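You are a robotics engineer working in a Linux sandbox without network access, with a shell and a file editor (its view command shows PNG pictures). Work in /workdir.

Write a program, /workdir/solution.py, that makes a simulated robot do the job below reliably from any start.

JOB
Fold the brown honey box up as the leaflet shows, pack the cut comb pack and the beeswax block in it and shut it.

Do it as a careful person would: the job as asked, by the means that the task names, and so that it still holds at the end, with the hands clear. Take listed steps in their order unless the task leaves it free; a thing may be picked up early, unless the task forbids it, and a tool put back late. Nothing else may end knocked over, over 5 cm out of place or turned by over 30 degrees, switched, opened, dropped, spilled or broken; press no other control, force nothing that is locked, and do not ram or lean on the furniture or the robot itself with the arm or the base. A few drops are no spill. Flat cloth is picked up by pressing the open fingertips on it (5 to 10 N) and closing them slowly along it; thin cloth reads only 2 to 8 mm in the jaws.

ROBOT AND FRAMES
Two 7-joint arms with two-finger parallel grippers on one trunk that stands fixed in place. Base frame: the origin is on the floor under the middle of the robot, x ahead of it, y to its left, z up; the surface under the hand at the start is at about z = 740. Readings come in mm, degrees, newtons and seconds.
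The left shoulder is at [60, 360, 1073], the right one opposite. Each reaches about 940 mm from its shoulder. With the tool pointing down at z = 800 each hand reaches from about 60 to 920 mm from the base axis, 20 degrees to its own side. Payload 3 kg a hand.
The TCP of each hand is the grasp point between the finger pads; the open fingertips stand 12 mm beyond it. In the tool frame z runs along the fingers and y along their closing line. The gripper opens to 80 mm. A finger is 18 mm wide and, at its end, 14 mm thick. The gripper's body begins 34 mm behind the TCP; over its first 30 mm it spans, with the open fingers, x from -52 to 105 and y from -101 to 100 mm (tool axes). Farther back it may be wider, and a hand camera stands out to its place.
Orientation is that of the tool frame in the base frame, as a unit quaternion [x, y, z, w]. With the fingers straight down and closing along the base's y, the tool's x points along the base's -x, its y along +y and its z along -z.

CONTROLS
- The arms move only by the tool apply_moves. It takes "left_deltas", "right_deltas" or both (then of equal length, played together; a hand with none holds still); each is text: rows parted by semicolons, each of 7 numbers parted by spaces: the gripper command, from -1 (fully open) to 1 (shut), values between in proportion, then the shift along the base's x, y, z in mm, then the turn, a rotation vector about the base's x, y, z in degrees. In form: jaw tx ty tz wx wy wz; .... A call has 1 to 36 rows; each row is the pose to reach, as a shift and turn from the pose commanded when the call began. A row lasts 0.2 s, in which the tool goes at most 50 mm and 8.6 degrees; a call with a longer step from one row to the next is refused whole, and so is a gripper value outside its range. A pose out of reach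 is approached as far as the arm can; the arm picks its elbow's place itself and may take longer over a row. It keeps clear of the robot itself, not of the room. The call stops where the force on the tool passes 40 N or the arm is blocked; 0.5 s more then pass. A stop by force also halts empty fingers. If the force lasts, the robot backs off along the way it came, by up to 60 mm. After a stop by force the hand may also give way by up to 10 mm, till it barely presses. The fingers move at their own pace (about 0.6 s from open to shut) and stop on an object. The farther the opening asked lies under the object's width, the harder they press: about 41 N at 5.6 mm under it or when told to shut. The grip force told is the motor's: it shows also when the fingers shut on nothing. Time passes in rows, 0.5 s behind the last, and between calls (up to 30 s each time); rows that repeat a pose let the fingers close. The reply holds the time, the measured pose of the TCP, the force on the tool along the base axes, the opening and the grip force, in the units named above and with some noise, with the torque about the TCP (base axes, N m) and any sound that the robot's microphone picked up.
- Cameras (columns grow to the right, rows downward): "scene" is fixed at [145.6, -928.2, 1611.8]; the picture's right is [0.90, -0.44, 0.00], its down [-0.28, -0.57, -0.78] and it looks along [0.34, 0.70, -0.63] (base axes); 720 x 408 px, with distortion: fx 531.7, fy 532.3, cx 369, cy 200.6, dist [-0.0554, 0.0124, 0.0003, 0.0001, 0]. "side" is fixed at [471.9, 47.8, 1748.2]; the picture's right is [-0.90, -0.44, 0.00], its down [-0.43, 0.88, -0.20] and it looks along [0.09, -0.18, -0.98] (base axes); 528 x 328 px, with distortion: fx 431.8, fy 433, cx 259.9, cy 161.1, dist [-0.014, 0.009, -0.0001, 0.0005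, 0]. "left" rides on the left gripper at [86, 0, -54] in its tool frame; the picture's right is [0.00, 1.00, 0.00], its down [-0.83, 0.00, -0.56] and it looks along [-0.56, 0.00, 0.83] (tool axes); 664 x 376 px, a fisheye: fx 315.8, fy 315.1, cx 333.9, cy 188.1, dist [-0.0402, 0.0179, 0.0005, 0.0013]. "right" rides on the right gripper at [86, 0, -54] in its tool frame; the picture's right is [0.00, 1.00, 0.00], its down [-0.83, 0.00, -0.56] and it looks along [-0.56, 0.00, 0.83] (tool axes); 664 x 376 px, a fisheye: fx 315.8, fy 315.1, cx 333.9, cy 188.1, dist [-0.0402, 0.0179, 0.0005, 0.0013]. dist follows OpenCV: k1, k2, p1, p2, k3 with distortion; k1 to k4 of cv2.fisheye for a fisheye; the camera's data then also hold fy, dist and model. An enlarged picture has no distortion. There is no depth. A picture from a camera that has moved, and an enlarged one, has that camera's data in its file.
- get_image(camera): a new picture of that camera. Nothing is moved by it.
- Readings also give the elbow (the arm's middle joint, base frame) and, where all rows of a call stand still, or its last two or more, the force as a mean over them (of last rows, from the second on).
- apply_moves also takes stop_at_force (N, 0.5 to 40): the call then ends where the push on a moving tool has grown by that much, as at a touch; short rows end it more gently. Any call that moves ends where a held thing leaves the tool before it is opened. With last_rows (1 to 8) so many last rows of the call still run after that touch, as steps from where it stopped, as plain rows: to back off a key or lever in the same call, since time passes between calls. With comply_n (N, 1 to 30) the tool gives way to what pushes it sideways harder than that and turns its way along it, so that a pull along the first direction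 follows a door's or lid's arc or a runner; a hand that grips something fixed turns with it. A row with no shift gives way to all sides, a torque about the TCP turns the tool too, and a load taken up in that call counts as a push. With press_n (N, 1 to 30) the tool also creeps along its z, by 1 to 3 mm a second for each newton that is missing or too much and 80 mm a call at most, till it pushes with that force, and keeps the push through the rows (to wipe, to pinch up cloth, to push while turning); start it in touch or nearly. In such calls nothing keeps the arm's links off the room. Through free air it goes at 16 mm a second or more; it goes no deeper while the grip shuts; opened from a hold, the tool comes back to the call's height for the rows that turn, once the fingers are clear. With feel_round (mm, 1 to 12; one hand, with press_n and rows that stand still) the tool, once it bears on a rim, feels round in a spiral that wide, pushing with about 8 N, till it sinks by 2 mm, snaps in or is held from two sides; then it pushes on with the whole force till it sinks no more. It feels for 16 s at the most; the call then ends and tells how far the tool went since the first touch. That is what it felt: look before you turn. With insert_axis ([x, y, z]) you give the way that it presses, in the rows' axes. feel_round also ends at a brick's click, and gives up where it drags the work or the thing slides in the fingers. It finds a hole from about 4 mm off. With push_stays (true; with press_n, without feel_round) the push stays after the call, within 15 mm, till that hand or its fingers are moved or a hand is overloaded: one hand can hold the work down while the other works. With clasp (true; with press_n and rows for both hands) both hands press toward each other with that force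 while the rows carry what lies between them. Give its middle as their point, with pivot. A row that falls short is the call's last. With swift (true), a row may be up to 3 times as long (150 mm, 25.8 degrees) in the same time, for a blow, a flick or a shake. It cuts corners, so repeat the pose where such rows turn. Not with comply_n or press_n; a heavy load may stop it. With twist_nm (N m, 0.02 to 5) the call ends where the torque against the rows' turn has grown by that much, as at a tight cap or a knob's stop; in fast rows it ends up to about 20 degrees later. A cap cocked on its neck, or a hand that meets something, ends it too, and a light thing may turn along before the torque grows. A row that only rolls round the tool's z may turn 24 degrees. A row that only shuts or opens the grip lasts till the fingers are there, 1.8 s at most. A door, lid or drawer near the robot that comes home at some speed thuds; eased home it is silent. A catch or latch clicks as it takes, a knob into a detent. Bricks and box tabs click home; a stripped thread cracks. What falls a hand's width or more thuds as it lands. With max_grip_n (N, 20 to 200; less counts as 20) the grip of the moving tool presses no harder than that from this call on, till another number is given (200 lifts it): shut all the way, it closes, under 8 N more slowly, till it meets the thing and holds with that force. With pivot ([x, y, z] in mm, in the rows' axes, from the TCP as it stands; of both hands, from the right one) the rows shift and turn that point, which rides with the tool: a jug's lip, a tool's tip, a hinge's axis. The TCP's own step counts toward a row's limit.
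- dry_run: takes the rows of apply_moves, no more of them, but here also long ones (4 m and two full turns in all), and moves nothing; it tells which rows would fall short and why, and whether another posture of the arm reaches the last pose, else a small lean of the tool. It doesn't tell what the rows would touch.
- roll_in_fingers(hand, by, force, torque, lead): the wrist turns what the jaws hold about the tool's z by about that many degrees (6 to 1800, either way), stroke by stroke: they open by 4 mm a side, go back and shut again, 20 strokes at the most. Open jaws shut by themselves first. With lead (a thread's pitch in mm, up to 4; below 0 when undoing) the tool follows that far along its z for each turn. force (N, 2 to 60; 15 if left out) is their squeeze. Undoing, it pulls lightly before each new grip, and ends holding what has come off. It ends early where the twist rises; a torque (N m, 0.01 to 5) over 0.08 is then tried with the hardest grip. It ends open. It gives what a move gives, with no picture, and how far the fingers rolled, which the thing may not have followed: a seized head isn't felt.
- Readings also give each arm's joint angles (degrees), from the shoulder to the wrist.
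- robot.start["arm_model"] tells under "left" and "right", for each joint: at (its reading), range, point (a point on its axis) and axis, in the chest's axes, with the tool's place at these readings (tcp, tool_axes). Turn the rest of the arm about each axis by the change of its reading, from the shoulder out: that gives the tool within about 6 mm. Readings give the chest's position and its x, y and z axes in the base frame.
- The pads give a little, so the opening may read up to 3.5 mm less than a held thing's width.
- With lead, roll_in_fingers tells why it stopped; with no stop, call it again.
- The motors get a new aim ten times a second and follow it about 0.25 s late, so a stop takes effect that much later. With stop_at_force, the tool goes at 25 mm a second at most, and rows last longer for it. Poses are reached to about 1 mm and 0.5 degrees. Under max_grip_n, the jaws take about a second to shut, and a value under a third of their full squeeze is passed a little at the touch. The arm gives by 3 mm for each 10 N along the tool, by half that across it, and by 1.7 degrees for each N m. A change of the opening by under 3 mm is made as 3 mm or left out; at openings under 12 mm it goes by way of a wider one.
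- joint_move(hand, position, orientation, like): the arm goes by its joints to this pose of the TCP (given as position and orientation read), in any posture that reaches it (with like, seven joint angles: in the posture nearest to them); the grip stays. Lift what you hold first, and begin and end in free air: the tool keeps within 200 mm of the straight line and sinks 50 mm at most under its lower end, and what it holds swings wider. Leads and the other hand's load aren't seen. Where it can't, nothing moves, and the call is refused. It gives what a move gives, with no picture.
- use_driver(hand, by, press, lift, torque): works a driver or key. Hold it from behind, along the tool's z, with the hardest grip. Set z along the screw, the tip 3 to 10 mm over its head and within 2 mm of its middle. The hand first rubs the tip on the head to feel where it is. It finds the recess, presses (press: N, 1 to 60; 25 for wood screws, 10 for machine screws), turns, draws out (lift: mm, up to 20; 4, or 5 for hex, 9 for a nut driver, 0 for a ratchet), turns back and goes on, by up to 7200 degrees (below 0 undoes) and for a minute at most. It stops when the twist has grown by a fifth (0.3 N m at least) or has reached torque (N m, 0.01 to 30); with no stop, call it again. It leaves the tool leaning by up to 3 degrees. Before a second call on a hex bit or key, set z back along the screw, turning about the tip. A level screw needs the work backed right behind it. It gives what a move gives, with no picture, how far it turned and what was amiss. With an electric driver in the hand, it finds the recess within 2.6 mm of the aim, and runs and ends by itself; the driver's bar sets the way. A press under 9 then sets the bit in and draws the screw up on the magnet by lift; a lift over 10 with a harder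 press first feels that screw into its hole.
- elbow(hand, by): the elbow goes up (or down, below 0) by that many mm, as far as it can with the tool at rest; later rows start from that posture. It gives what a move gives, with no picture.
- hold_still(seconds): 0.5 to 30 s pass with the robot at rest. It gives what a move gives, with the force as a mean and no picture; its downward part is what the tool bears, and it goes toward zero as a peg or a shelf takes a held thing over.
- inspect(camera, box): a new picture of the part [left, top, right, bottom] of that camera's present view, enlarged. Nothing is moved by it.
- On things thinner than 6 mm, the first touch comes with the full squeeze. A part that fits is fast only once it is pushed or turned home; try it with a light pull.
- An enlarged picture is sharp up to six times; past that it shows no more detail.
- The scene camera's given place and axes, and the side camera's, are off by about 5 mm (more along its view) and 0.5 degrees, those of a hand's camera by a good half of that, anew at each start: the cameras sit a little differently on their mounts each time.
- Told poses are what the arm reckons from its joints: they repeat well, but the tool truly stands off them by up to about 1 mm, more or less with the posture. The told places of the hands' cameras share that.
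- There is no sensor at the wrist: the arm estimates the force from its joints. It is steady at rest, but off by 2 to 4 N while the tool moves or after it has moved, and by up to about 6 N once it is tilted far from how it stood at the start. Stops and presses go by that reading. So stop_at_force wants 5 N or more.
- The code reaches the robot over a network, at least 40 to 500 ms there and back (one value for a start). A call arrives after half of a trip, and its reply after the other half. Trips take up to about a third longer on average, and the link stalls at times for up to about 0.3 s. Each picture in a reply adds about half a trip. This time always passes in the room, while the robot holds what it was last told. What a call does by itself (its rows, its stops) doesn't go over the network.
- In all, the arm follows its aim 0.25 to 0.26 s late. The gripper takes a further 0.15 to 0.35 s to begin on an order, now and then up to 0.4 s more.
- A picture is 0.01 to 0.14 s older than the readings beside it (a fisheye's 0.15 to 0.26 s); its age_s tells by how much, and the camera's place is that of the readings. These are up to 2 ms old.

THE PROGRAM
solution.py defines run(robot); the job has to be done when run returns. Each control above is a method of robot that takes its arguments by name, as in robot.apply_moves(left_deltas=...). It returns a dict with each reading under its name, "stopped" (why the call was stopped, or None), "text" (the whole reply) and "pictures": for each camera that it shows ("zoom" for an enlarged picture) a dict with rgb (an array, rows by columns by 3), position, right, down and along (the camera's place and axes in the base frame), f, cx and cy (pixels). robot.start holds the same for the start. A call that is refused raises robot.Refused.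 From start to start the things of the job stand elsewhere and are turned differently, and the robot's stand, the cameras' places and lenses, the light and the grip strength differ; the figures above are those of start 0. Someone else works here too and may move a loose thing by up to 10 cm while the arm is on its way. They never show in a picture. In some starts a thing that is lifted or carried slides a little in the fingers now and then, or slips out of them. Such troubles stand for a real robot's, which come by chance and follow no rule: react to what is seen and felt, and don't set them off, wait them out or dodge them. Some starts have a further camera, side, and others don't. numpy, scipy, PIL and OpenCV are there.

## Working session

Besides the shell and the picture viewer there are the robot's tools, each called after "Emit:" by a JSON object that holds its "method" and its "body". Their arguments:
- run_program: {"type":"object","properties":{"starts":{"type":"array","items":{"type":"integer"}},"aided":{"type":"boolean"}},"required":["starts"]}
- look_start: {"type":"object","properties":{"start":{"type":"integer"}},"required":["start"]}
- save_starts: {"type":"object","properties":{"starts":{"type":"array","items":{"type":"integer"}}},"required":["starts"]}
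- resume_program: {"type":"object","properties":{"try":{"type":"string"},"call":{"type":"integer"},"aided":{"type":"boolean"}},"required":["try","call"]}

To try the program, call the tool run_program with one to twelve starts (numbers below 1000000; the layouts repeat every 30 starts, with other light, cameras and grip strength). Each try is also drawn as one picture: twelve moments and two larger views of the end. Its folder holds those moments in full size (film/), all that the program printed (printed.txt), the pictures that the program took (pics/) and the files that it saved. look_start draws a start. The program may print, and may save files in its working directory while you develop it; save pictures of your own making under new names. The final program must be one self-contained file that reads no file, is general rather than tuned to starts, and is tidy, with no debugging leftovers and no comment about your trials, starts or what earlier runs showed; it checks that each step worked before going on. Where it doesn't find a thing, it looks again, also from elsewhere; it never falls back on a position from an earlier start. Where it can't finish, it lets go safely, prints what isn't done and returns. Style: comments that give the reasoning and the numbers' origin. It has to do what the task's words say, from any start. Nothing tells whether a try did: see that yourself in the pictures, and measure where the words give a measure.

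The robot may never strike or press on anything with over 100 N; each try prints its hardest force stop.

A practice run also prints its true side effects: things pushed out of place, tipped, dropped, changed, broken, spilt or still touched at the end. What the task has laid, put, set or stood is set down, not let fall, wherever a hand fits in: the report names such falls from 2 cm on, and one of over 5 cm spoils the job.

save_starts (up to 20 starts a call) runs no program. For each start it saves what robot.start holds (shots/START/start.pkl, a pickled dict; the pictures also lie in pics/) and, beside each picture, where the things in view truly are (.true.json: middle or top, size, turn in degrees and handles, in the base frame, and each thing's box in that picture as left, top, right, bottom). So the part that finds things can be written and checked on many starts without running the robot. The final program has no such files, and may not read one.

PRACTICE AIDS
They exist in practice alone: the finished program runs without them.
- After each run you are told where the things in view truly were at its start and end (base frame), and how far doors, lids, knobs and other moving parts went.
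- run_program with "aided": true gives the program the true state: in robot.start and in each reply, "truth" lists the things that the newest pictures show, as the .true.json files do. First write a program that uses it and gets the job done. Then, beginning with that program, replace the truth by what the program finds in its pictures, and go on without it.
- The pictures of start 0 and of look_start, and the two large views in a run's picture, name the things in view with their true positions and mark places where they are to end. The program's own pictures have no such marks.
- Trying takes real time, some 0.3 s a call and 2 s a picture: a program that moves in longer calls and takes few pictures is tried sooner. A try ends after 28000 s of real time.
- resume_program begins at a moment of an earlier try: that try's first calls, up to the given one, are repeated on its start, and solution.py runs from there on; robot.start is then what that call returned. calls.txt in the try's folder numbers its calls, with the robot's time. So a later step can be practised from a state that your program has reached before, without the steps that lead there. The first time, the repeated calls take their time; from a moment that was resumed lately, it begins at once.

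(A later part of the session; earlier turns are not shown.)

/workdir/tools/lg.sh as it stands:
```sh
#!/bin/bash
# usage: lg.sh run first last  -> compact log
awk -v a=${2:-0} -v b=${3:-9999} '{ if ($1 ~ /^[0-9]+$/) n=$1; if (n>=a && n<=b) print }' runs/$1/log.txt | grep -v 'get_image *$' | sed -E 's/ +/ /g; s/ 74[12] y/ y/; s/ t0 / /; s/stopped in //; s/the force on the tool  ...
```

View /workdir/runs/048_start6/film.png

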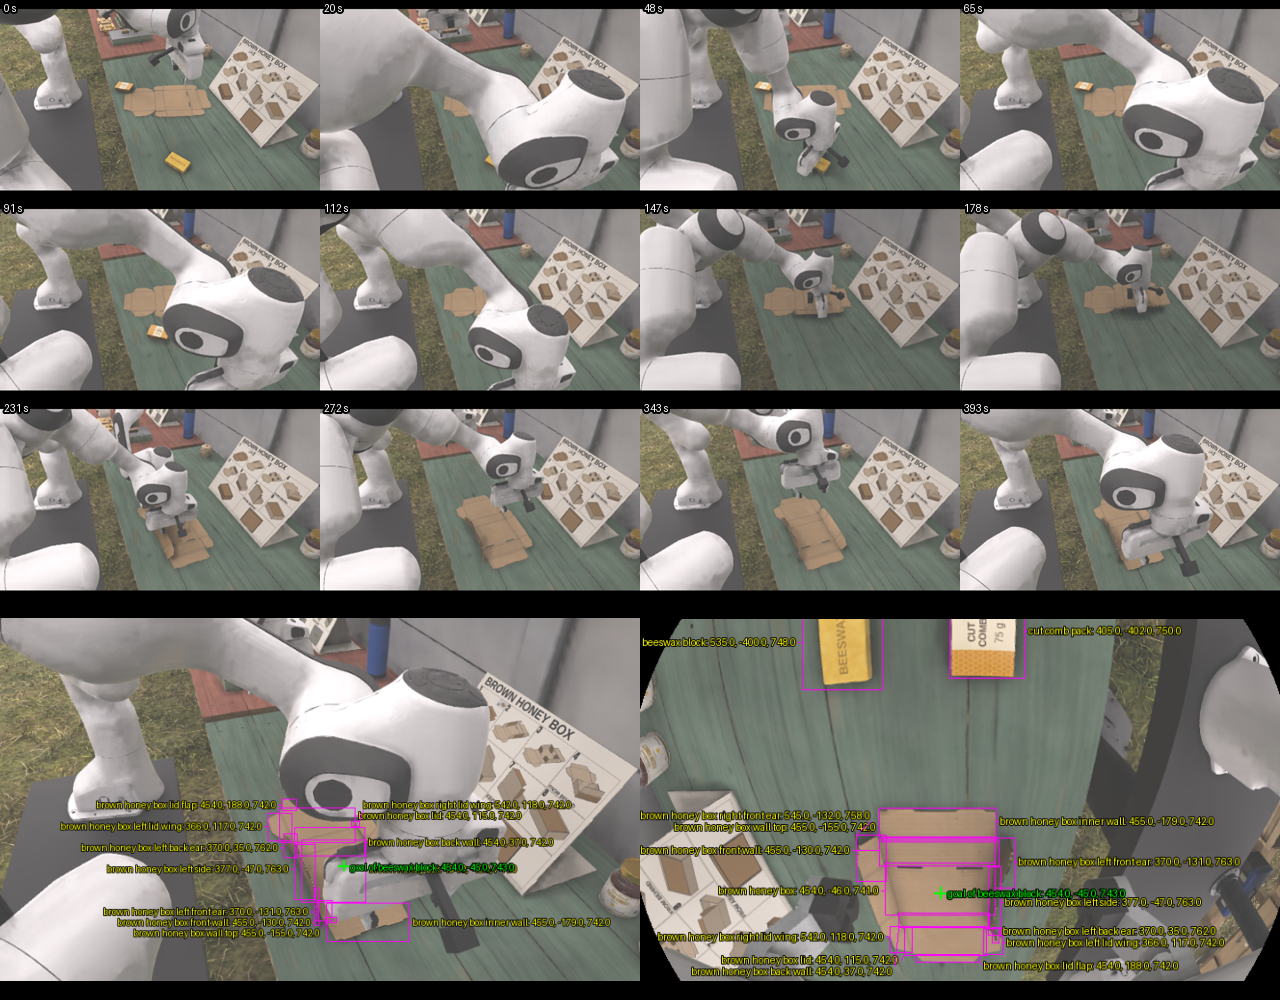

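```bash
cd /workdir; for s in 0 8 10 13 16; do echo "== $s"; tools/lg.sh 048_start$s 0 999 165 | grep -v 'hold_still *$\|^ SEE\|FIND' | grep -B2 'STOP\|out of reach' | grep -v '^--'; done; grep -n 'def bite' -A22 runs/048_start0/solution.py | cut -c1-60 | head -24
```

```text
== 0
114 249.0 bite:781 box 535 -45 y-1.1 R(-61.5 1.8 2.3)(-119.3 1.5 0.3) g57.8 f15.2 F(-8 -5 26) 
115 252.1 stroke:802 box 536 -45 y-1.1 R(-61.3 2.2 5.3)(-113.6 2.0 21.8) g54.8 f13.3 F(-8 -4 24) ls=30 
117 254.8 stroke:808 box 538 -45 y-0.7 R(-64.4 1.8 6.9)(-113.4 1.9 22.4) g51.4 f0.1 F(-1 -1 3) ls=11 STOP row 4 (right hand):  at 40 N 
149 332.4 act:907 box 552 -46 y0.5 hold_still ls=148 lbe=-27 lfe=-26 
150 336.3 act:908 box 552 -46 y0.5 R(-41.6 3.2 70.5)(-101.2 3.9 70.7) g59.6 f0.1 F(-0 -2 0) ls=86 lbe=-10 lfe=-10 
151 337.3 lift_off:615 box 552 -46 y0.7 L(-42.2 151.9 3.0)(37.8 151.4 3.0) g80.0 f0.1 F(0 1 1) STOP row 2 (left hand):  at 40 N 
169 386.3 act:969 box 553 -47 y0.4 L(36.6 79.7 66.4)(36.6 79.7 66.4) g0.0 f28.8 F(2 -1 -2) rbe=79 
170 388.7 act:964 box 553 -47 y0.4 L(-95.9 93.2 11.4)(-52.2 93.4 11.2) g43.7 f0.1 F(2 -1 0) 
171 393.8 act:965 box 555 -54 y1.8 L(-30.0 79.5 8.9)(-30.0 79.5 8.9) g0.0 f32.1 F(-0 -2 -0) ls=87 lbe=78 iw=0 STOP row 22 (right hand):  at 40 N (the readin
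186 435.7 act:969 box 559 -72 y3.9 L(-39.1 80.4 66.2)(-39.1 80.4 66.2) g0.0 f32.3 F(1 -1 -2) lbe=81 
187 438.3 lift_off:615 box 559 -72 y3.9 R(-116.4 -249.7 229.8)(-196.1 -244.5 229.4) g79.8 f0.0 F(0 -2 0) 
188 440.1 view:494 box 559 -72 y3.9 L(-46.1 33.0 183.4)(33.7 33.0 183.4) g79.8 f0.0 F(1 1 -1) left hand out of reach, approached as far as the arm can: row 4 (row 4:
246 606.9 lock_front:1016 box 560 -64 y3.9 R(-0.0 -62.9 23.1)(-0.2 -34.4 25.6) g28.6 f9.3 F(-2 -6 14) ls=84 rs=84 rfe=89 lfe=89 fw=89 wt=34 iw=105 
247 608.6 lock_front:1016 box 560 -64 y3.9 R(0.2 -62.8 20.0)(0.1 -42.4 20.7) g20.4 f13.5 F(-3 -4 14) ls=86 rs=86 rfe=90 lfe=90 wt=43 iw=112 
248 610.4 lock_front:1016 box 560 -64 y4.3 R(-0.3 -61.7 18.4)(-0.4 -50.4 18.4) g11.3 f6.8 F(-0 -2 0) ls=87 rs=87 fw=90 wt=52 iw=121 STOP row 2 (right hand): the held
297 709.3 stroke:791 box 543 -65 y7.1 L(38.0 172.5 9.8)(96.1 172.4 30.7) g61.7 f0.0 F(0 -2 -0) 
298 711.7 stroke:793 box 543 -65 y7.1 L(38.1 172.8 6.0)(96.1 172.8 25.8) g61.3 f0.0 F(-3 -1 18) 
299 715.6 stroke:802 box 542 -66 y7.8 L(43.6 172.5 5.7)(78.7 172.3 13.2) g35.9 f0.8 F(2 -2 6) rlw=88 lf=1 STOP row 16 (left hand):  at 40 N 
308 740.5 stroke:802 box 534 -72 y12.2 L(44.0 174.5 6.4)(58.0 174.4 10.2) g14.5 f11.0 F(1 2 27) rlw=152 
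309 742.0 stroke:802 box 534 -72 y12.2 L(43.3 174.4 6.3)(57.6 174.3 9.7) g14.7 f18.8 F(0 1 29) rlw=153 
311 748.7 stroke:805 box 531 -73 y12.9 L(46.9 174.8 8.1)(65.5 174.5 15.1) g19.9 f0.1 F(1 -3 6) rlw=121 STOP row 5 (left hand):  at 40 N 
== 8
135 257.2 bite:779 box 544 -46 y-0.7 R(-45.3 0.6 2.4)(-117.8 0.9 0.4) g72.5 f0.5 F(-6 -4 24) 
136 258.8 bite:781 box 545 -46 y-0.7 R(-47.6 0.8 2.5)(-117.9 1.2 0.4) g70.4 f17.4 F(-7 -3 24) 
137 261.1 stroke:802 box 557 -45 y-0.4 R(-55.9 0.0 6.1)(-127.0 1.2 16.8) g71.9 f0.1 F(1 0 -0) ls=12 STOP row 9 (right hand):  at 40 N 
148 280.5 bite:779 box 561 -45 y-0.5 R(-45.9 2.0 2.4)(-118.1 1.8 0.4) g72.2 f0.1 F(-5 -6 24) 
149 286.1 bite:781 box 562 -45 y-0.7 R(-47.1 2.2 2.4)(-118.1 1.7 0.4) g71.0 f19.7 F(-6 -5 24) 
150 291.6 stroke:802 box 568 -44 y-0.4 R(-46.8 2.4 9.4)(-101.6 2.2 39.7) g62.6 f0.0 F(-2 0 6) ls=35 STOP row 21 (right hand):  at 40 N (the readin
243 536.9 lock_front:1016 box 580 -33 y2.5 R(0.4 -62.8 26.2)(0.5 -24.0 36.1) g40.0 f0.8 F(3 -3 9) rs=81 rfe=94 fw=91 wt=28 iw=85 ls=81 lfe=94 
244 538.4 lock_front:1016 box 580 -33 y2.5 R(0.7 -62.8 24.4)(0.7 -28.5 29.6) g34.7 f6.0 F(-1 -5 15) rs=82 rfe=92 wt=30 iw=96 ls=82 lfe=92 
245 541.0 lock_front:1016 box 581 -35 y2.5 R(0.4 -64.0 19.1)(0.5 -35.6 21.6) g28.5 f1.7 F(3 -2 0) rs=85 rfe=89 fw=88 wt=48 iw=97 ls=85 lfe=89 STOP row 2 (right hand)
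246 542.4 lock_front:1016 box 579 -33 y2.1 R(1.1 -63.2 18.1)(0.9 -35.4 20.6) g27.9 f1.5 F(2 -0 1) rs=86 rfe=90 wt=50 iw=95 ls=86 lfe=90 STOP row 1 (right hand): the 
247 543.2 lock_front:1016 box 580 -33 y2.5 R(-0.1 -63.4 17.6)(-0.1 -35.6 20.1) g27.9 f0.7 F(2 0 3) rfe=89 wt=52 lfe=89 
248 545.1 lock_front:1016 box 579 -32 y2.1 R(1.4 -63.0 14.5)(1.4 -45.6 15.1) g17.4 f3.3 F(2 -1 0) rs=87 rfe=90 fw=89 wt=56 iw=108 ls=87 lfe=90 STOP row 2 (right hand
249 545.9 lock_front:1016 box 579 -32 y2.1 R(1.6 -62.9 14.5)(1.5 -45.5 15.1) g17.4 f2.9 F(1 -1 2) 
250 546.9 lock_front:1016 box 579 -30 743 y2.5 t1 R(0.9 -63.4 16.8)(0.9 -53.5 16.8) g9.9 f3.7 F(2 -1 -1) rs=88 fw=90 wt=59 iw=119 l=1 ls=88 STOP row 2 (right hand): 
277 589.9 lock_front:1016 box 583 -39 y2.1 R(0.1 -58.2 48.3)(0.1 -22.1 62.4) g38.8 f0.2 F(-8 -3 26) rs=92 rfe=99 fw=81 wt=72 iw=48 ls=88 
278 591.1 lock_front:1016 box 583 -39 y2.1 R(0.3 -58.7 47.4)(0.4 -21.9 58.2) g38.4 f0.0 F(-10 -1 34) rfe=97 fw=80 wt=79 bw=-1 iw=40 l=1 ls=89 
279 592.2 lock_front:1016 box 584 -28 y2.5 R(0.1 -71.6 48.1)(0.6 -33.0 57.6) g39.7 f0.0 F(3 -2 3) rfe=92 fw=67 wt=56 iw=60 STOP row 3 (right hand):  at 44 N 
294 627.6 lock_front:1016 box 584 -28 y2.5 R(1.5 -58.4 48.0)(1.4 -22.3 62.3) g38.8 f0.2 F(-5 -3 26) rfe=91 fw=82 wt=74 ls=89 
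295 628.8 lock_front:1016 box 584 -28 y2.5 R(1.4 -58.9 47.1)(1.4 -21.7 58.1) g38.8 f0.1 F(-8 -3 37) rfe=90 fw=81 wt=79 bw=-1 iw=43 l=1 ls=90 
296 629.7 lock_front:1016 box 585 -25 y2.8 R(1.5 -61.9 49.9)(1.7 -24.0 60.4) g39.4 f0.1 F(1 -2 6) rs=87 fw=78 wt=58 iw=57 l=0 ls=87 STOP row 2 (right hand):  at 41 N
310 663.0 lock_front:1016 box 585 -25 y2.8 R(-1.7 -60.7 48.6)(-1.5 -26.4 66.7) g38.8 f0.2 F(-7 -4 18) rs=88 rfe=90 fw=84 wt=68 iw=56 
311 664.3 lock_front:1016 box 585 -25 y2.8 R(-1.3 -58.3 47.8)(-1.0 -22.7 62.2) g38.4 f0.1 F(-9 -1 31) rs=87 rfe=89 fw=86 wt=76 
312 665.6 lock_front:1016 box 586 -12 y2.8 R(-1.2 -72.3 48.2)(-0.9 -34.4 59.9) g39.7 f0.2 F(3 -3 4) fw=70 wt=51 lbe=77 STOP row 3 (right hand):  at 44 N 
== 10
145 260.1 bite:777 box 521 -45 y0.4 R(119.3 1.4 0.7)(59.9 0.8 2.3) g59.5 f2.5 F(-4 -4 19) 
146 261.1 bite:779 box 521 -45 y0.4 R(119.4 1.5 0.5)(60.0 0.9 2.1) g59.5 f3.0 F(-5 -5 23) 
147 262.0 bite:781 box 518 -44 y0.0 R(122.0 1.4 0.6)(63.2 0.4 2.6) g58.8 f0.7 F(-1 -2 3) rs=1 STOP row 1 (right hand):  at 40 N 
170 300.2 bite:777 box 507 -43 y-0.4 R(118.0 2.7 0.5)(44.6 1.8 2.1) g73.4 f1.3 F(-2 -5 17) rs=12 
171 301.2 bite:779 box 507 -43 y-0.4 R(118.1 2.8 0.0)(44.8 1.9 2.0) g73.4 f2.2 F(-3 -5 21) 
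172 302.1 bite:781 box 499 -44 y-0.7 R(125.3 5.3 0.7)(53.7 3.6 3.3) g71.7 f3.3 F(1 1 0) rs=13 fw=1 STOP row 1 (right hand):  at 40 N 
182 322.0 bite:777 box 498 -43 y-0.7 R(117.9 1.5 1.0)(44.9 0.8 2.2) g73.1 f1.5 F(-4 -5 20) 
183 322.8 bite:779 box 498 -43 y-0.7 R(118.0 1.6 0.8)(44.9 0.9 2.2) g73.1 f2.4 F(-4 -5 22) 
184 323.7 bite:781 box 492 -43 y-1.1 R(123.2 2.0 0.6)(51.1 1.1 2.8) g72.1 f0.1 F(1 1 0) rs=13 STOP row 1 (right hand):  at 40 N 
311 623.1 lock_front:1016 box 472 -34 y-1.8 R(1.9 -62.1 24.4)(1.9 -33.3 26.7) g28.9 f7.4 F(-3 -5 19) rs=83 ls=83 lfe=92 rfe=92 fw=91 wt=31 iw=104 
312 624.9 lock_front:1016 box 472 -34 y-1.8 R(2.0 -62.7 21.6)(1.9 -42.3 22.2) g20.4 f10.1 F(-4 -6 19) rs=86 ls=86 lfe=90 rfe=90 fw=90 wt=43 iw=111 
313 626.7 lock_front:1016 box 473 -33 y-1.5 R(1.2 -62.6 20.0)(1.2 -52.1 20.0) g10.5 f7.3 F(1 1 -0) rs=87 ls=87 fw=91 wt=53 iw=122 STOP row 2 (right hand): the held t
393 760.4 bite:781 box 478 -36 y-3.6 L(-102.5 172.0 0.9)(-39.9 172.3 2.5) g62.6 f10.8 F(-6 1 26) llw=27 
394 768.4 stroke:802 box 481 -37 y-3.6 L(-61.9 172.8 16.6)(-40.3 172.7 7.4) g23.5 f0.0 F(-7 -2 19) llw=126 
395 772.1 stroke:802 box 484 -38 y-3.6 L(-53.5 172.8 16.1)(-46.1 172.8 13.7) g7.8 f40.4 F(-7 -0 19) llw=142 STOP row 9 (left hand): the held thing left the tool; the
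410 799.4 bite:777 box 483 -41 y-3.6 L(2.2 203.3 2.8)(2.4 256.7 1.0) g53.4 f0.1 F(-8 10 38) 
411 800.2 bite:779 box 483 -41 y-3.6 L(2.2 203.3 2.8)(2.4 256.6 1.0) g53.4 f0.0 F(-7 9 36) 
412 801.2 bite:781 box 482 -41 y-3.9 L(2.7 204.1 3.3)(2.8 252.7 1.3) g48.6 f0.6 F(-1 1 4) STOP row 1 (left hand):  at 40 N 
== 13
 77 144.5 bite:779 box 478 23 y-170.0 R(45.6 -0.8 3.1)(117.8 -0.4 0.9) g72.2 f0.3 F(7 5 25) 
 78 150.2 bite:781 box 479 23 y-170.4 R(46.4 -0.9 3.1)(117.8 -0.2 0.9) g71.4 f18.4 F(6 5 24) 
 79 155.8 stroke:802 box 482 25 y-170.5 R(47.3 0.1 10.6)(94.1 0.8 37.5) g53.9 f0.0 F(-1 -0 6) rs=35 STOP row 22 (right hand):  at 40 N (the readin
232 544.4 lock_front:1016 box 491 -41 y2.1 R(2.1 -62.9 20.7)(2.0 -38.9 21.7) g24.0 f22.6 F(-1 4 17) iw=109 wt=40 ls=85 fw=89 rs=85 
233 545.5 lock_front:1016 box 491 -41 y2.1 R(1.8 -62.6 19.2)(1.7 -45.4 19.4) g17.2 f22.1 F(2 1 8) lfe=90 iw=114 wt=48 ls=86 rfe=90 rs=86 
234 547.1 lock_front:1018 box 491 -40 y2.1 R(-0.2 -63.3 16.4)(-0.2 -51.4 16.5) g11.9 f2.0 F(1 -0 1) iw=118 wt=56 ls=88 fw=90 rs=88 STOP row 3 (right hand): the held 
416 947.5 close_lid:1234 box 504 -54 y2.0 L(-2.4 163.1 69.8)(-2.4 163.1 69.8) g0.0 f29.6 F(1 -0 0) 
417 955.4 close_lid:1235 box 505 -55 y2.0 L(-1.0 48.4 108.7)(-1.0 48.4 108.7) g0.0 f29.8 F(-3 12 14) lfe=91 l=74 bw=48 rfe=91 
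418 957.2 close_lid:1235 box 506 -61 y3.0 L(-1.0 46.1 109.4)(8.8 46.1 109.5) g9.8 f0.0 F(2 1 4) lfe=90 l=72 llw=99 rlw=95 ls=90 fw=91 bw=51 rfe=90 STOP row 6 (left h
== 16
 71 125.0 bite:781 box 535 8 y105.8 R(-118.7 0.8 0.5)(-60.0 0.7 2.5) g58.8 f14.4 F(-3 7 22) 
 72 128.3 stroke:802 box 535 9 y105.8 R(-113.5 0.3 22.3)(-60.1 0.1 5.3) g56.0 f11.2 F(-7 4 22) ls=31 
 74 130.7 stroke:808 box 534 12 y106.2 R(-114.3 0.9 23.8)(-65.2 0.6 7.5) g51.8 f0.1 F(-2 1 8) ls=12 STOP row 4 (right hand):  at 40 N 
236 532.7 lock_front:1016 box 522 -39 y-0.4 R(1.7 -64.5 25.8)(1.7 -25.8 35.1) g39.8 f0.3 F(0 -0 7) ls=83 lfe=95 wt=43 iw=73 rs=83 rfe=95 
237 533.7 lock_front:1016 box 522 -39 y-0.4 R(1.8 -63.6 23.1)(1.7 -29.6 28.2) g34.4 f1.0 F(0 2 8) ls=84 lfe=92 fw=90 iw=87 rs=84 rfe=92 
238 535.7 lock_front:1016 box 522 -41 y-0.4 R(1.6 -63.6 19.8)(1.7 -35.3 22.3) g28.4 f1.6 F(-2 1 4) ls=85 lfe=89 fw=88 wt=48 iw=96 rs=85 rfe=89 STOP row 2 (right hand
239 536.6 lock_front:1016 box 523 -41 y0.0 R(0.8 -62.9 17.2)(0.9 -34.2 19.7) g28.8 f1.8 F(1 -3 4) ls=86 lfe=91 fw=90 wt=50 rs=86 rfe=91 
240 537.6 lock_front:1016 box 523 -39 y0.0 R(0.3 -63.7 14.7)(0.4 -44.1 15.4) g19.6 f2.3 F(-0 0 4) lfe=90 fw=89 wt=54 iw=108 rfe=90 
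241 539.3 lock_front:1016 box 522 -39 743 y-0.4 t1 R(1.6 -62.9 16.1)(1.6 -49.9 16.1) g13.0 f2.2 F(-2 1 -2) ls=88 fw=90 wt=55 iw=118 rs=88 l=1 STOP row 2 (right hand)
245 544.8 lock_front:1020 box 522 -40 y-0.4 R(2.0 -62.8 12.7)(2.0 -50.4 12.7) g12.4 f3.0 F(-1 -4 9) 
246 545.8 lock_front:1020 box 522 -40 y-0.7 R(2.7 -62.6 11.6)(2.7 -50.7 11.6) g12.0 f2.9 F(-3 -2 11) wt=55 
247 546.9 lock_front:1020 box 522 -39 y-0.7 R(3.1 -63.2 11.4)(3.0 -51.2 11.3) g12.0 f2.3 F(-1 -0 4) STOP row 1 (right hand): the held thing left the tool; the comman
485 1091.7 close_lid:1234 box 534 -61 y-1.0 L(0.1 158.6 69.4)(0.1 158.6 69.4) g0.0 f19.8 F(0 1 -0) wt=81 
486 1099.5 close_lid:1235 box 534 -61 y-1.0 L(-0.9 38.1 103.4)(-0.9 38.1 103.4) g0.0 f19.8 F(1 1 0) lbe=87 bw=64 l=63 
487 1102.0 close_lid:1235 box 538 -70 y-3.0 L(-2.5 33.4 99.9)(-0.3 33.5 99.9) g2.2 f0.1 F(-1 1 1) lbe=88 fw=90 bw=69 l=61 rbe=99 rlw=86 STOP row 10 (left hand):  at 
766:    def bite(self, hand, crease, angle, back):
767-        """Pins the card and squeezes the panel's edge w
768-        gap = crease.gap_at(angle, 0, back)
769-        # The outer tip skims the table, the inner one h
770-        # Fingers that slide while they press would set 
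771-        skim = -np.degrees(6.5 / (gap + 2 * FINGER))
772-        self.move(hand, crease.tips(45, 110, gap), *(cre
773-        self.move(hand, crease.pose(skim, gap, back - 5,
774-        crease.hinge = crease.hinge - 3.5 * crease.outwa
775-        self.move(hand, crease.pose(skim, gap, back, 5.3
776-        roll = -np.degrees(1.45 / gap) if angle < 4 else
777-        self.move(hand, crease.pose(roll, gap, back, 0.5
778-        crease.hinge = crease.hinge + np.clip((self.arms
779-        self.move(hand, crease.pose(roll, gap, back, PIN
780-        for asked in (gap - 5.5, gap - 9):
781-            self.move(hand, crease.pose(roll, gap, back,
782-            if self.arms.grip(hand) > 6:
783-                break
784-        return asked, roll
785-
786-    def stroke(self, hand, crease, angle, last, back, mo
787-        """Curls a panel from its present angle up to la
788-        if angle < 60:
```

```bash
cd /workdir; tools/lg.sh 048_start8 250 272 175 | grep -v 'hold_still *$'; echo; echo 13; tools/lg.sh 048_start13 335 425 150 | grep -v 'hold_still *$' | grep -v 'carry\|put_in\|grasp\|pack_goods\|hold_front' | sed 's/fw=[0-9/]* wt=[0-9/]* iw=[0-9/]* //; s/[lr][fb]e=[-0-9/]* //g'
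```

```text
250 546.9 lock_front:1016 box 579 -30 743 y2.5 t1 R(0.9 -63.4 16.8)(0.9 -53.5 16.8) g9.9 f3.7 F(2 -1 -1) rs=88 fw=90 wt=59 iw=119 l=1 ls=88 STOP row 2 (right hand): the held t
251 548.5 lock_front:1016 box 579 -31 y2.5 t1 R(1.0 -63.1 16.7)(1.0 -51.3 16.7) g11.8 f1.9 F(2 -0 -0) wt=56 iw=118 l=0 
252 550.1 lock_front:1018 box 579 -30 y2.5 R(0.5 -63.7 17.5)(0.4 -51.9 17.5) g11.8 f2.2 F(1 1 1) 
253 551.7 lock_front:1020 box 579 -31 y2.5 R(0.9 -63.5 13.0)(0.9 -51.7 13.0) g11.8 f2.0 F(2 -2 3) iw=119 
254 552.7 lock_front:1020 box 579 -31 y2.1 R(1.4 -63.1 12.6)(1.4 -51.3 12.6) g11.8 f1.9 F(0 -1 5) 
255 553.7 lock_front:1020 box 580 -31 y2.5 R(0.3 -63.2 11.6)(0.3 -51.4 11.6) g11.8 f1.7 F(-0 -1 8) wt=57 iw=118 
256 554.7 lock_front:1020 box 580 -31 y2.1 R(1.3 -62.8 10.5)(1.2 -51.0 10.5) g11.8 f2.7 F(-2 -2 10) wt=59 iw=116 
257 556.0 lock_front:1024 box 580 -30 y1.5 R(1.8 -63.3 10.5)(1.7 -54.3 10.5) g9.0 f28.4 F(-1 1 8) wt=61 bw=-1 iw=118 l=1 
258 557.0 lock_front:1026 box 581 -30 743 y1.8 t1 R(0.8 -63.4 11.2)(0.7 -54.4 11.2) g9.0 f28.2 F(-4 -1 11) rlw=1 bw=-2 
259 558.0 lock_front:1026 box 581 -30 743 y1.8 t1 R(1.1 -63.4 11.8)(1.0 -54.4 11.8) g9.0 f27.6 F(-4 -2 14) bw=-1 
260 559.0 lock_front:1026 box 581 -30 744 y1.8 t2 R(1.4 -63.7 12.7)(1.3 -54.7 12.7) g9.0 f27.6 F(-6 -3 20) rlw=2 
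261 560.0 lock_front:1026 box 581 -30 745 y1.8 t2 R(1.7 -63.5 13.7)(1.6 -54.5 13.7) g9.0 f27.9 F(-4 -4 19) l=0 
262 561.0 lock_front:1026 box 582 -30 745 y2.1 t3 R(0.6 -63.6 14.4)(0.5 -54.6 14.4) g9.0 f27.7 F(-6 -4 22) rlw=3 wt=62 
263 562.0 lock_front:1026 box 582 -31 746 y2.1 t4 R(1.2 -62.5 15.4)(1.1 -53.5 15.4) g9.0 f28.2 F(-7 -4 23) rlw=4 wt=63 bw=0 iw=117 
264 563.0 lock_front:1029 box 582 -31 743 y2.1 t1 R(-0.6 -66.7 17.0)(-0.8 -46.9 17.0) g19.8 f0.1 F(-11 -4 32) rlw=2 fw=91 wt=71 iw=100 
265 565.6 lock_front:1030 box 583 -39 y2.1 R(-3.0 -65.3 90.6)(-3.1 -35.5 90.8) g29.8 f0.0 F(-1 -0 0) rfe=88 rlw=1 fw=58 wt=37 iw=70 lfe=89 
266 568.4 lift_off:615 box 583 -39 y2.1 L(-189.6 376.4 229.9)(-109.7 373.2 229.9) g80.0 f0.0 F(1 1 3) rs=86 ls=87 
267 571.7 view:494 box 583 -39 y2.1 R(36.9 -24.8 204.6)(-42.5 -25.3 204.5) g79.4 f0.0 F(2 -1 0) 
 SEE 583.4 -37.1 y2.1 err(0.5 1.8 0.0) fw=57/58 wt=82/37 iw=98/70 rs=87/86 rfe=84/88 rbe=128/77 ls=87/87 lfe=120/89 lbe=122/78 ag 0.93 0.93 True
269 573.1 view:494 box 583 -39 y2.1 R(40.2 -30.6 204.5)(-39.2 -31.1 204.4) g79.4 f0.1 F(2 -0 -2) 
 SEE 583.3 -37.1 y2.2 err(0.3 1.9 0.1) fw=57/58 wt=35/37 iw=69/70 rs=87/86 rfe=84/88 rbe=128/77 ls=87/87 lfe=120/89 lbe=122/78 ag 0.95 0.96 True
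271 576.7 lock_front:1010 box 583 -39 y2.1 R(1.0 -147.0 130.3)(1.0 -107.6 130.3) g39.4 f0.1 F(0 1 -0) 
272 579.3 hold_down:611 box 583 -39 y2.1 L(-40.8 162.0 6.0)(39.2 161.9 5.6) g80.0 f0.1 F(1 2 3) 

13
335 758.1 stroke:809 box 501 -51 y2.8 L(2.2 186.7 110.9)(3.0 266.3 110.7) g79.6 f0.0 F(-0 -1 -0) 
336 759.8 view:494 box 501 -51 y2.8 L(-20.4 45.2 165.1)(-20.3 124.8 165.1) g79.6 f0.1 F(1 0 -2) 
 SEE 502.2 -49.4 y2.7 err(1.3 1.5 -0.1) lf=72/74 rs=90/89 rlw=92/92 ls=90/89 llw=94
338 764.2 start_back_wall:1128 box 501 -51 y2.8 L(58.3 168.0 91.2)(88.4 168.1 91.1) g30.1 f0.1 F(1 -1 -0) 
341 771.7 start_back_wall:1130 box 501 -51 y2.8 L(58.5 167.4 17.4)(88.6 167.5 17.3) g30.1 f0.1 F(1 -0 0) 
342 773.7 start_back_wall:1131 box 501 -51 y2.5 L(70.8 167.9 17.8)(73.4 167.9 17.8) g2.6 f37.9 F(0 -2 -0) rlw=90 
343 777.8 start_back_wall:1132 box 503 -51 746 y2.0 t5 L(70.3 127.9 90.9)(72.9 127.9 90.9) g2.6 f37.2 F(1 8 -0) l=19 rlw=89 fw=91 bw=25 
344 779.5 start_back_wall:1133 box 503 -51 744 y2.0 t3 hold_still l=11 bw=35 
345 781.8 start_back_wall:1134 box 502 -51 y3.0 t1 L(72.2 156.7 50.0)(74.8 156.7 50.0) g2.6 f38.2 F(1 -3 -1) l=3 rlw=90 bw=14 
346 782.9 start_back_wall:1135 box 502 -51 y3.0 L(61.3 157.9 50.1)(85.9 157.7 50.1) g24.6 f0.0 F(1 -1 -0) fw=90 bw=11 
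347 785.0 start_back_wall:1136 box 502 -51 y3.0 L(61.0 141.8 100.3)(85.6 141.6 100.3) g24.6 f0.0 F(1 0 -1) fw=91 
348 786.7 start_back_wall:1137 box 502 -51 y3.0 L(1.4 299.3 146.6)(1.4 299.3 146.6) g0.0 f29.9 F(1 -0 0) fw=90 
349 788.1 start_back_wall:1138 box 502 -52 y3.0 R(20.9 -49.4 105.8)(-19.1 -49.0 105.7) g40.0 f0.1 F(1 -0 1) fw=89 
350 790.4 recheck:1155 box 502 -52 y3.0 L(-61.5 385.2 229.2)(-61.5 385.2 229.2) g0.0 f29.8 F(0 -0 -1) 
351 792.7 view:494 box 502 -52 y3.0 R(41.2 39.0 204.9)(-38.8 39.7 204.7) g80.0 f0.1 F(-1 -1 2) 
 SEE 503.6 -50.6 y2.7 err(1.7 1.3 -0.3) bw=14/11 l=0/3 lf=71/74 rs=90/89 rlw=90/90 ls=89/89 l
353 795.9 stand_back_wall:1143 box 502 -52 y3.0 L(3.0 300.4 96.9)(3.0 300.4 96.9) g0.0 f29.6 F(1 -1 -1) 
356 805.1 stand_back_wall:1145 box 502 -52 y3.0 L(3.1 213.6 13.9)(3.1 213.6 13.9) g0.0 f29.4 F(1 0 0) l=4 
357 813.0 stand_back_wall:1146 box 503 -53 y3.0 t1 L(1.4 114.0 102.4)(1.4 114.0 102.4) g0.0 f29.4 F(1 2 -0) lf=31 l=59 wt=84 fw=91 bw=27 rfe=91
358 817.1 stand_back_wall:1146 box 504 -54 y2.0 L(0.4 52.1 108.7)(0.4 52.1 108.7) g0.0 f29.0 F(1 7 6) lf=32 l=77 iw=95 rlw=92 bw=44 
359 818.8 stand_back_wall:1147 box 504 -54 y2.0 hold_still llw=95 rlw=94 bw=45 
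360 825.9 stand_back_wall:1148 box 504 -54 y3.0 L(1.8 302.0 145.6)(1.8 302.0 145.6) g0.0 f29.7 F(1 -1 -1) lf=42 l=39 bw=14 
361 827.3 stand_back_wall:1150 box 503 -53 y2.0 R(22.8 -49.0 106.2)(-17.2 -49.5 106.1) g40.0 f0.1 F(-1 -0 -0) fw=89 
362 829.6 recheck:1155 box 503 -53 y2.0 L(-69.2 385.3 229.3)(-69.2 385.3 229.3) g0.0 f29.4 F(0 0 -0) llw=94 rlw=93 
363 831.9 view:494 box 503 -53 y2.0 R(41.2 39.7 205.4)(-38.8 38.7 205.1) g80.0 f0.1 F(1 -1 1) 
 SEE 503.3 -52.7 y2.6 err(0.3 0.3 0.6) bw=33/14 l=9/39 lf=71/42 rs=88/89 rlw=89/93 ls=91/89 l
365 835.6 stand_back_wall:1143 box 503 -53 y2.0 L(-3.2 299.2 96.4)(-3.2 299.2 96.4) g0.0 f29.1 F(1 0 -1) 
368 845.0 stand_back_wall:1145 box 504 -53 y3.0 L(0.5 212.4 14.5)(0.5 212.4 14.5) g0.0 f29.1 F(1 0 -0) fw=89 
369 852.9 stand_back_wall:1146 box 504 -54 y3.0 t1 L(0.8 112.9 103.3)(0.8 112.9 103.3) g0.0 f29.1 F(0 -0 -1) l=62 fw=90 bw=26 
370 857.0 stand_back_wall:1146 box 504 -54 y2.0 L(-0.4 50.7 109.2)(-0.4 50.7 109.2) g0.0 f29.6 F(-1 7 7) l=76 bw=46 
371 858.6 stand_back_wall:1147 box 504 -54 y2.0 hold_still llw=95 rlw=94 bw=47 
372 865.7 stand_back_wall:1148 box 504 -54 y2.0 L(-3.8 300.6 146.4)(-3.8 300.6 146.4) g0.0 f29.6 F(0 -1 -0) l=41 fw=89 bw=21 
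373 867.2 stand_back_wall:1150 box 504 -54 y2.0 R(20.7 -50.3 105.8)(-19.3 -50.5 105.7) g40.0 f0.0 F(3 1 1) llw=94 
374 868.9 recheck:1155 box 504 -54 y2.0 L(-69.9 387.8 229.0)(-69.9 387.8 229.0) g0.0 f29.8 F(0 0 -1) rlw=93 
375 871.1 view:494 box 504 -54 y2.0 R(40.2 38.7 204.6)(-39.8 38.1 204.1) g80.0 f0.1 F(1 -1 2) 
 SEE 503.0 -53.3 y2.5 err(-1.0 0.8 0.5) bw=41/21 l=7/41 lf=67/42 rs=87/89 rlw=89/93 ls=92/89 
377 875.9 view:494 box 504 -54 y2.0 R(-68.4 -342.0 31.8)(-148.4 -339.2 31.6) g80.0 f0.1 F(1 -0 1) 
 FIND comb pack (array([ 405.4, -400.8]), 92) err [ 1.4 -1.8] -1.0
388 896.3 view:494 box 504 -54 y2.0 R(39.3 32.5 164.8)(-40.7 32.2 164.8) g80.0 f0.2 F(2 -1 1) 
 SEE 503.2 -53.8 y2.5 err(-0.8 0.2 0.5) bw=40/21 l=8/41 lf=67/42 rs=87/89 rlw=88/93 ls=92/89 
 FIND comb pack (array([489.8, -49.4]), 92) err [ 1.8 -0.4] -1.0
394 907.6 view:494 box 504 -54 y2.0 R(39.5 31.5 165.1)(-40.1 30.7 164.8) g79.6 f0.1 F(1 -2 0) 
 SEE 503.2 -52.9 y2.5 err(-0.8 1.2 0.5) bw=40/21 l=9/41 lf=67/42 rs=87/89 rlw=87/93 ls=92/89 
 FIND comb pack (array([467.6, -49. ]), 96) err [1.6 1. ] 2.2
396 912.7 view:494 box 504 -54 y2.0 R(60.6 -345.0 28.5)(-18.9 -342.0 28.3) g79.6 f0.0 F(1 -0 2) 
 FIND wax block (array([ 585.8, -408.2]), 90) err [-40.2 7.8] -1.0
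398 915.3 view:494 box 504 -54 y2.0 R(109.9 -358.6 29.3)(30.3 -355.6 29.1) g79.6 f0.1 F(-0 -0 1) 
 FIND wax block (array([ 626. , -418.6]), 88) err [ 0. -2.6] -3.0
400 917.9 view:494 box 504 -54 y2.0 R(149.4 -371.6 29.3)(70.0 -366.5 29.1) g79.6 f0.1 F(2 -0 1) 
 FIND wax block (array([ 626.6, -419.2]), 90) err [ 0.6 -3.2] -1.0
411 937.0 view:494 box 504 -54 y2.0 R(39.9 32.6 165.1)(-39.7 31.8 165.0) g79.6 f0.1 F(1 1 2) 
 SEE 502.9 -53.2 y2.5 err(-1.1 0.8 0.5) bw=40/21 l=9/41 lf=67/42 rs=87/89 rlw=87/93 ls=92/89 
 FIND wax block (array([525. , -45.2]), 94) err [0. 0.8] 0.0
413 939.2 close_lid:1232 box 504 -54 y2.0 L(-2.8 299.1 145.7)(-2.8 299.1 145.7) g0.0 f28.5 F(0 -1 -1) 
416 947.5 close_lid:1234 box 504 -54 y2.0 L(-2.4 163.1 69.8)(-2.4 163.1 69.8) g0.0 f29.6 F(1 -0 0) 
417 955.4 close_lid:1235 box 505 -55 y2.0 L(-1.0 48.4 108.7)(-1.0 48.4 108.7) g0.0 f29.8 F(-3 12 14) l=74 bw=48 
418 957.2 close_lid:1235 box 506 -61 y3.0 L(-1.0 46.1 109.4)(8.8 46.1 109.5) g9.8 f0.0 F(2 1 4) l=72 llw=99 rlw=95 ls=90 fw=91 bw=51 STO
419 961.1 draw_out:589 box 506 -61 y3.0 L(-15.3 87.2 163.9)(19.7 87.1 164.0) g35.0 f0.0 F(1 1 0) l=54 llw=94 rlw=93 
420 962.1 draw_out:591 box 506 -61 y3.0 L(-15.6 86.5 243.4)(19.4 86.5 243.5) g35.0 f0.1 F(1 -1 -1) lf=43 l=41 fw=90 bw=23 
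421 964.4 draw_out:592 box 506 -61 y3.0 L(-84.4 395.2 227.7)(-49.5 393.5 227.7) g35.0 f0.0 F(0 -0 -1) 
422 968.9 draw_out:589 box 506 -61 y3.0 R(31.8 -98.2 102.6)(-32.8 -97.0 102.4) g64.6 f0.0 F(2 1 -0) fw=89 
423 970.0 draw_out:591 box 506 -61 y3.0 R(31.6 -98.3 182.4)(-33.0 -97.1 182.2) g64.6 f0.1 F(1 -0 0) 
424 971.9 draw_out:592 box 506 -61 y3.0 R(-67.6 -265.0 229.2)(-132.1 -261.6 229.0) g64.6 f0.1 F(-0 -0 1) 
425 973.2 recheck:1256 box 506 -61 y3.0 L(-78.0 515.9 227.6)(-43.0 514.1 227.4) g35.0 f0.0 F(0 0 0) 
```

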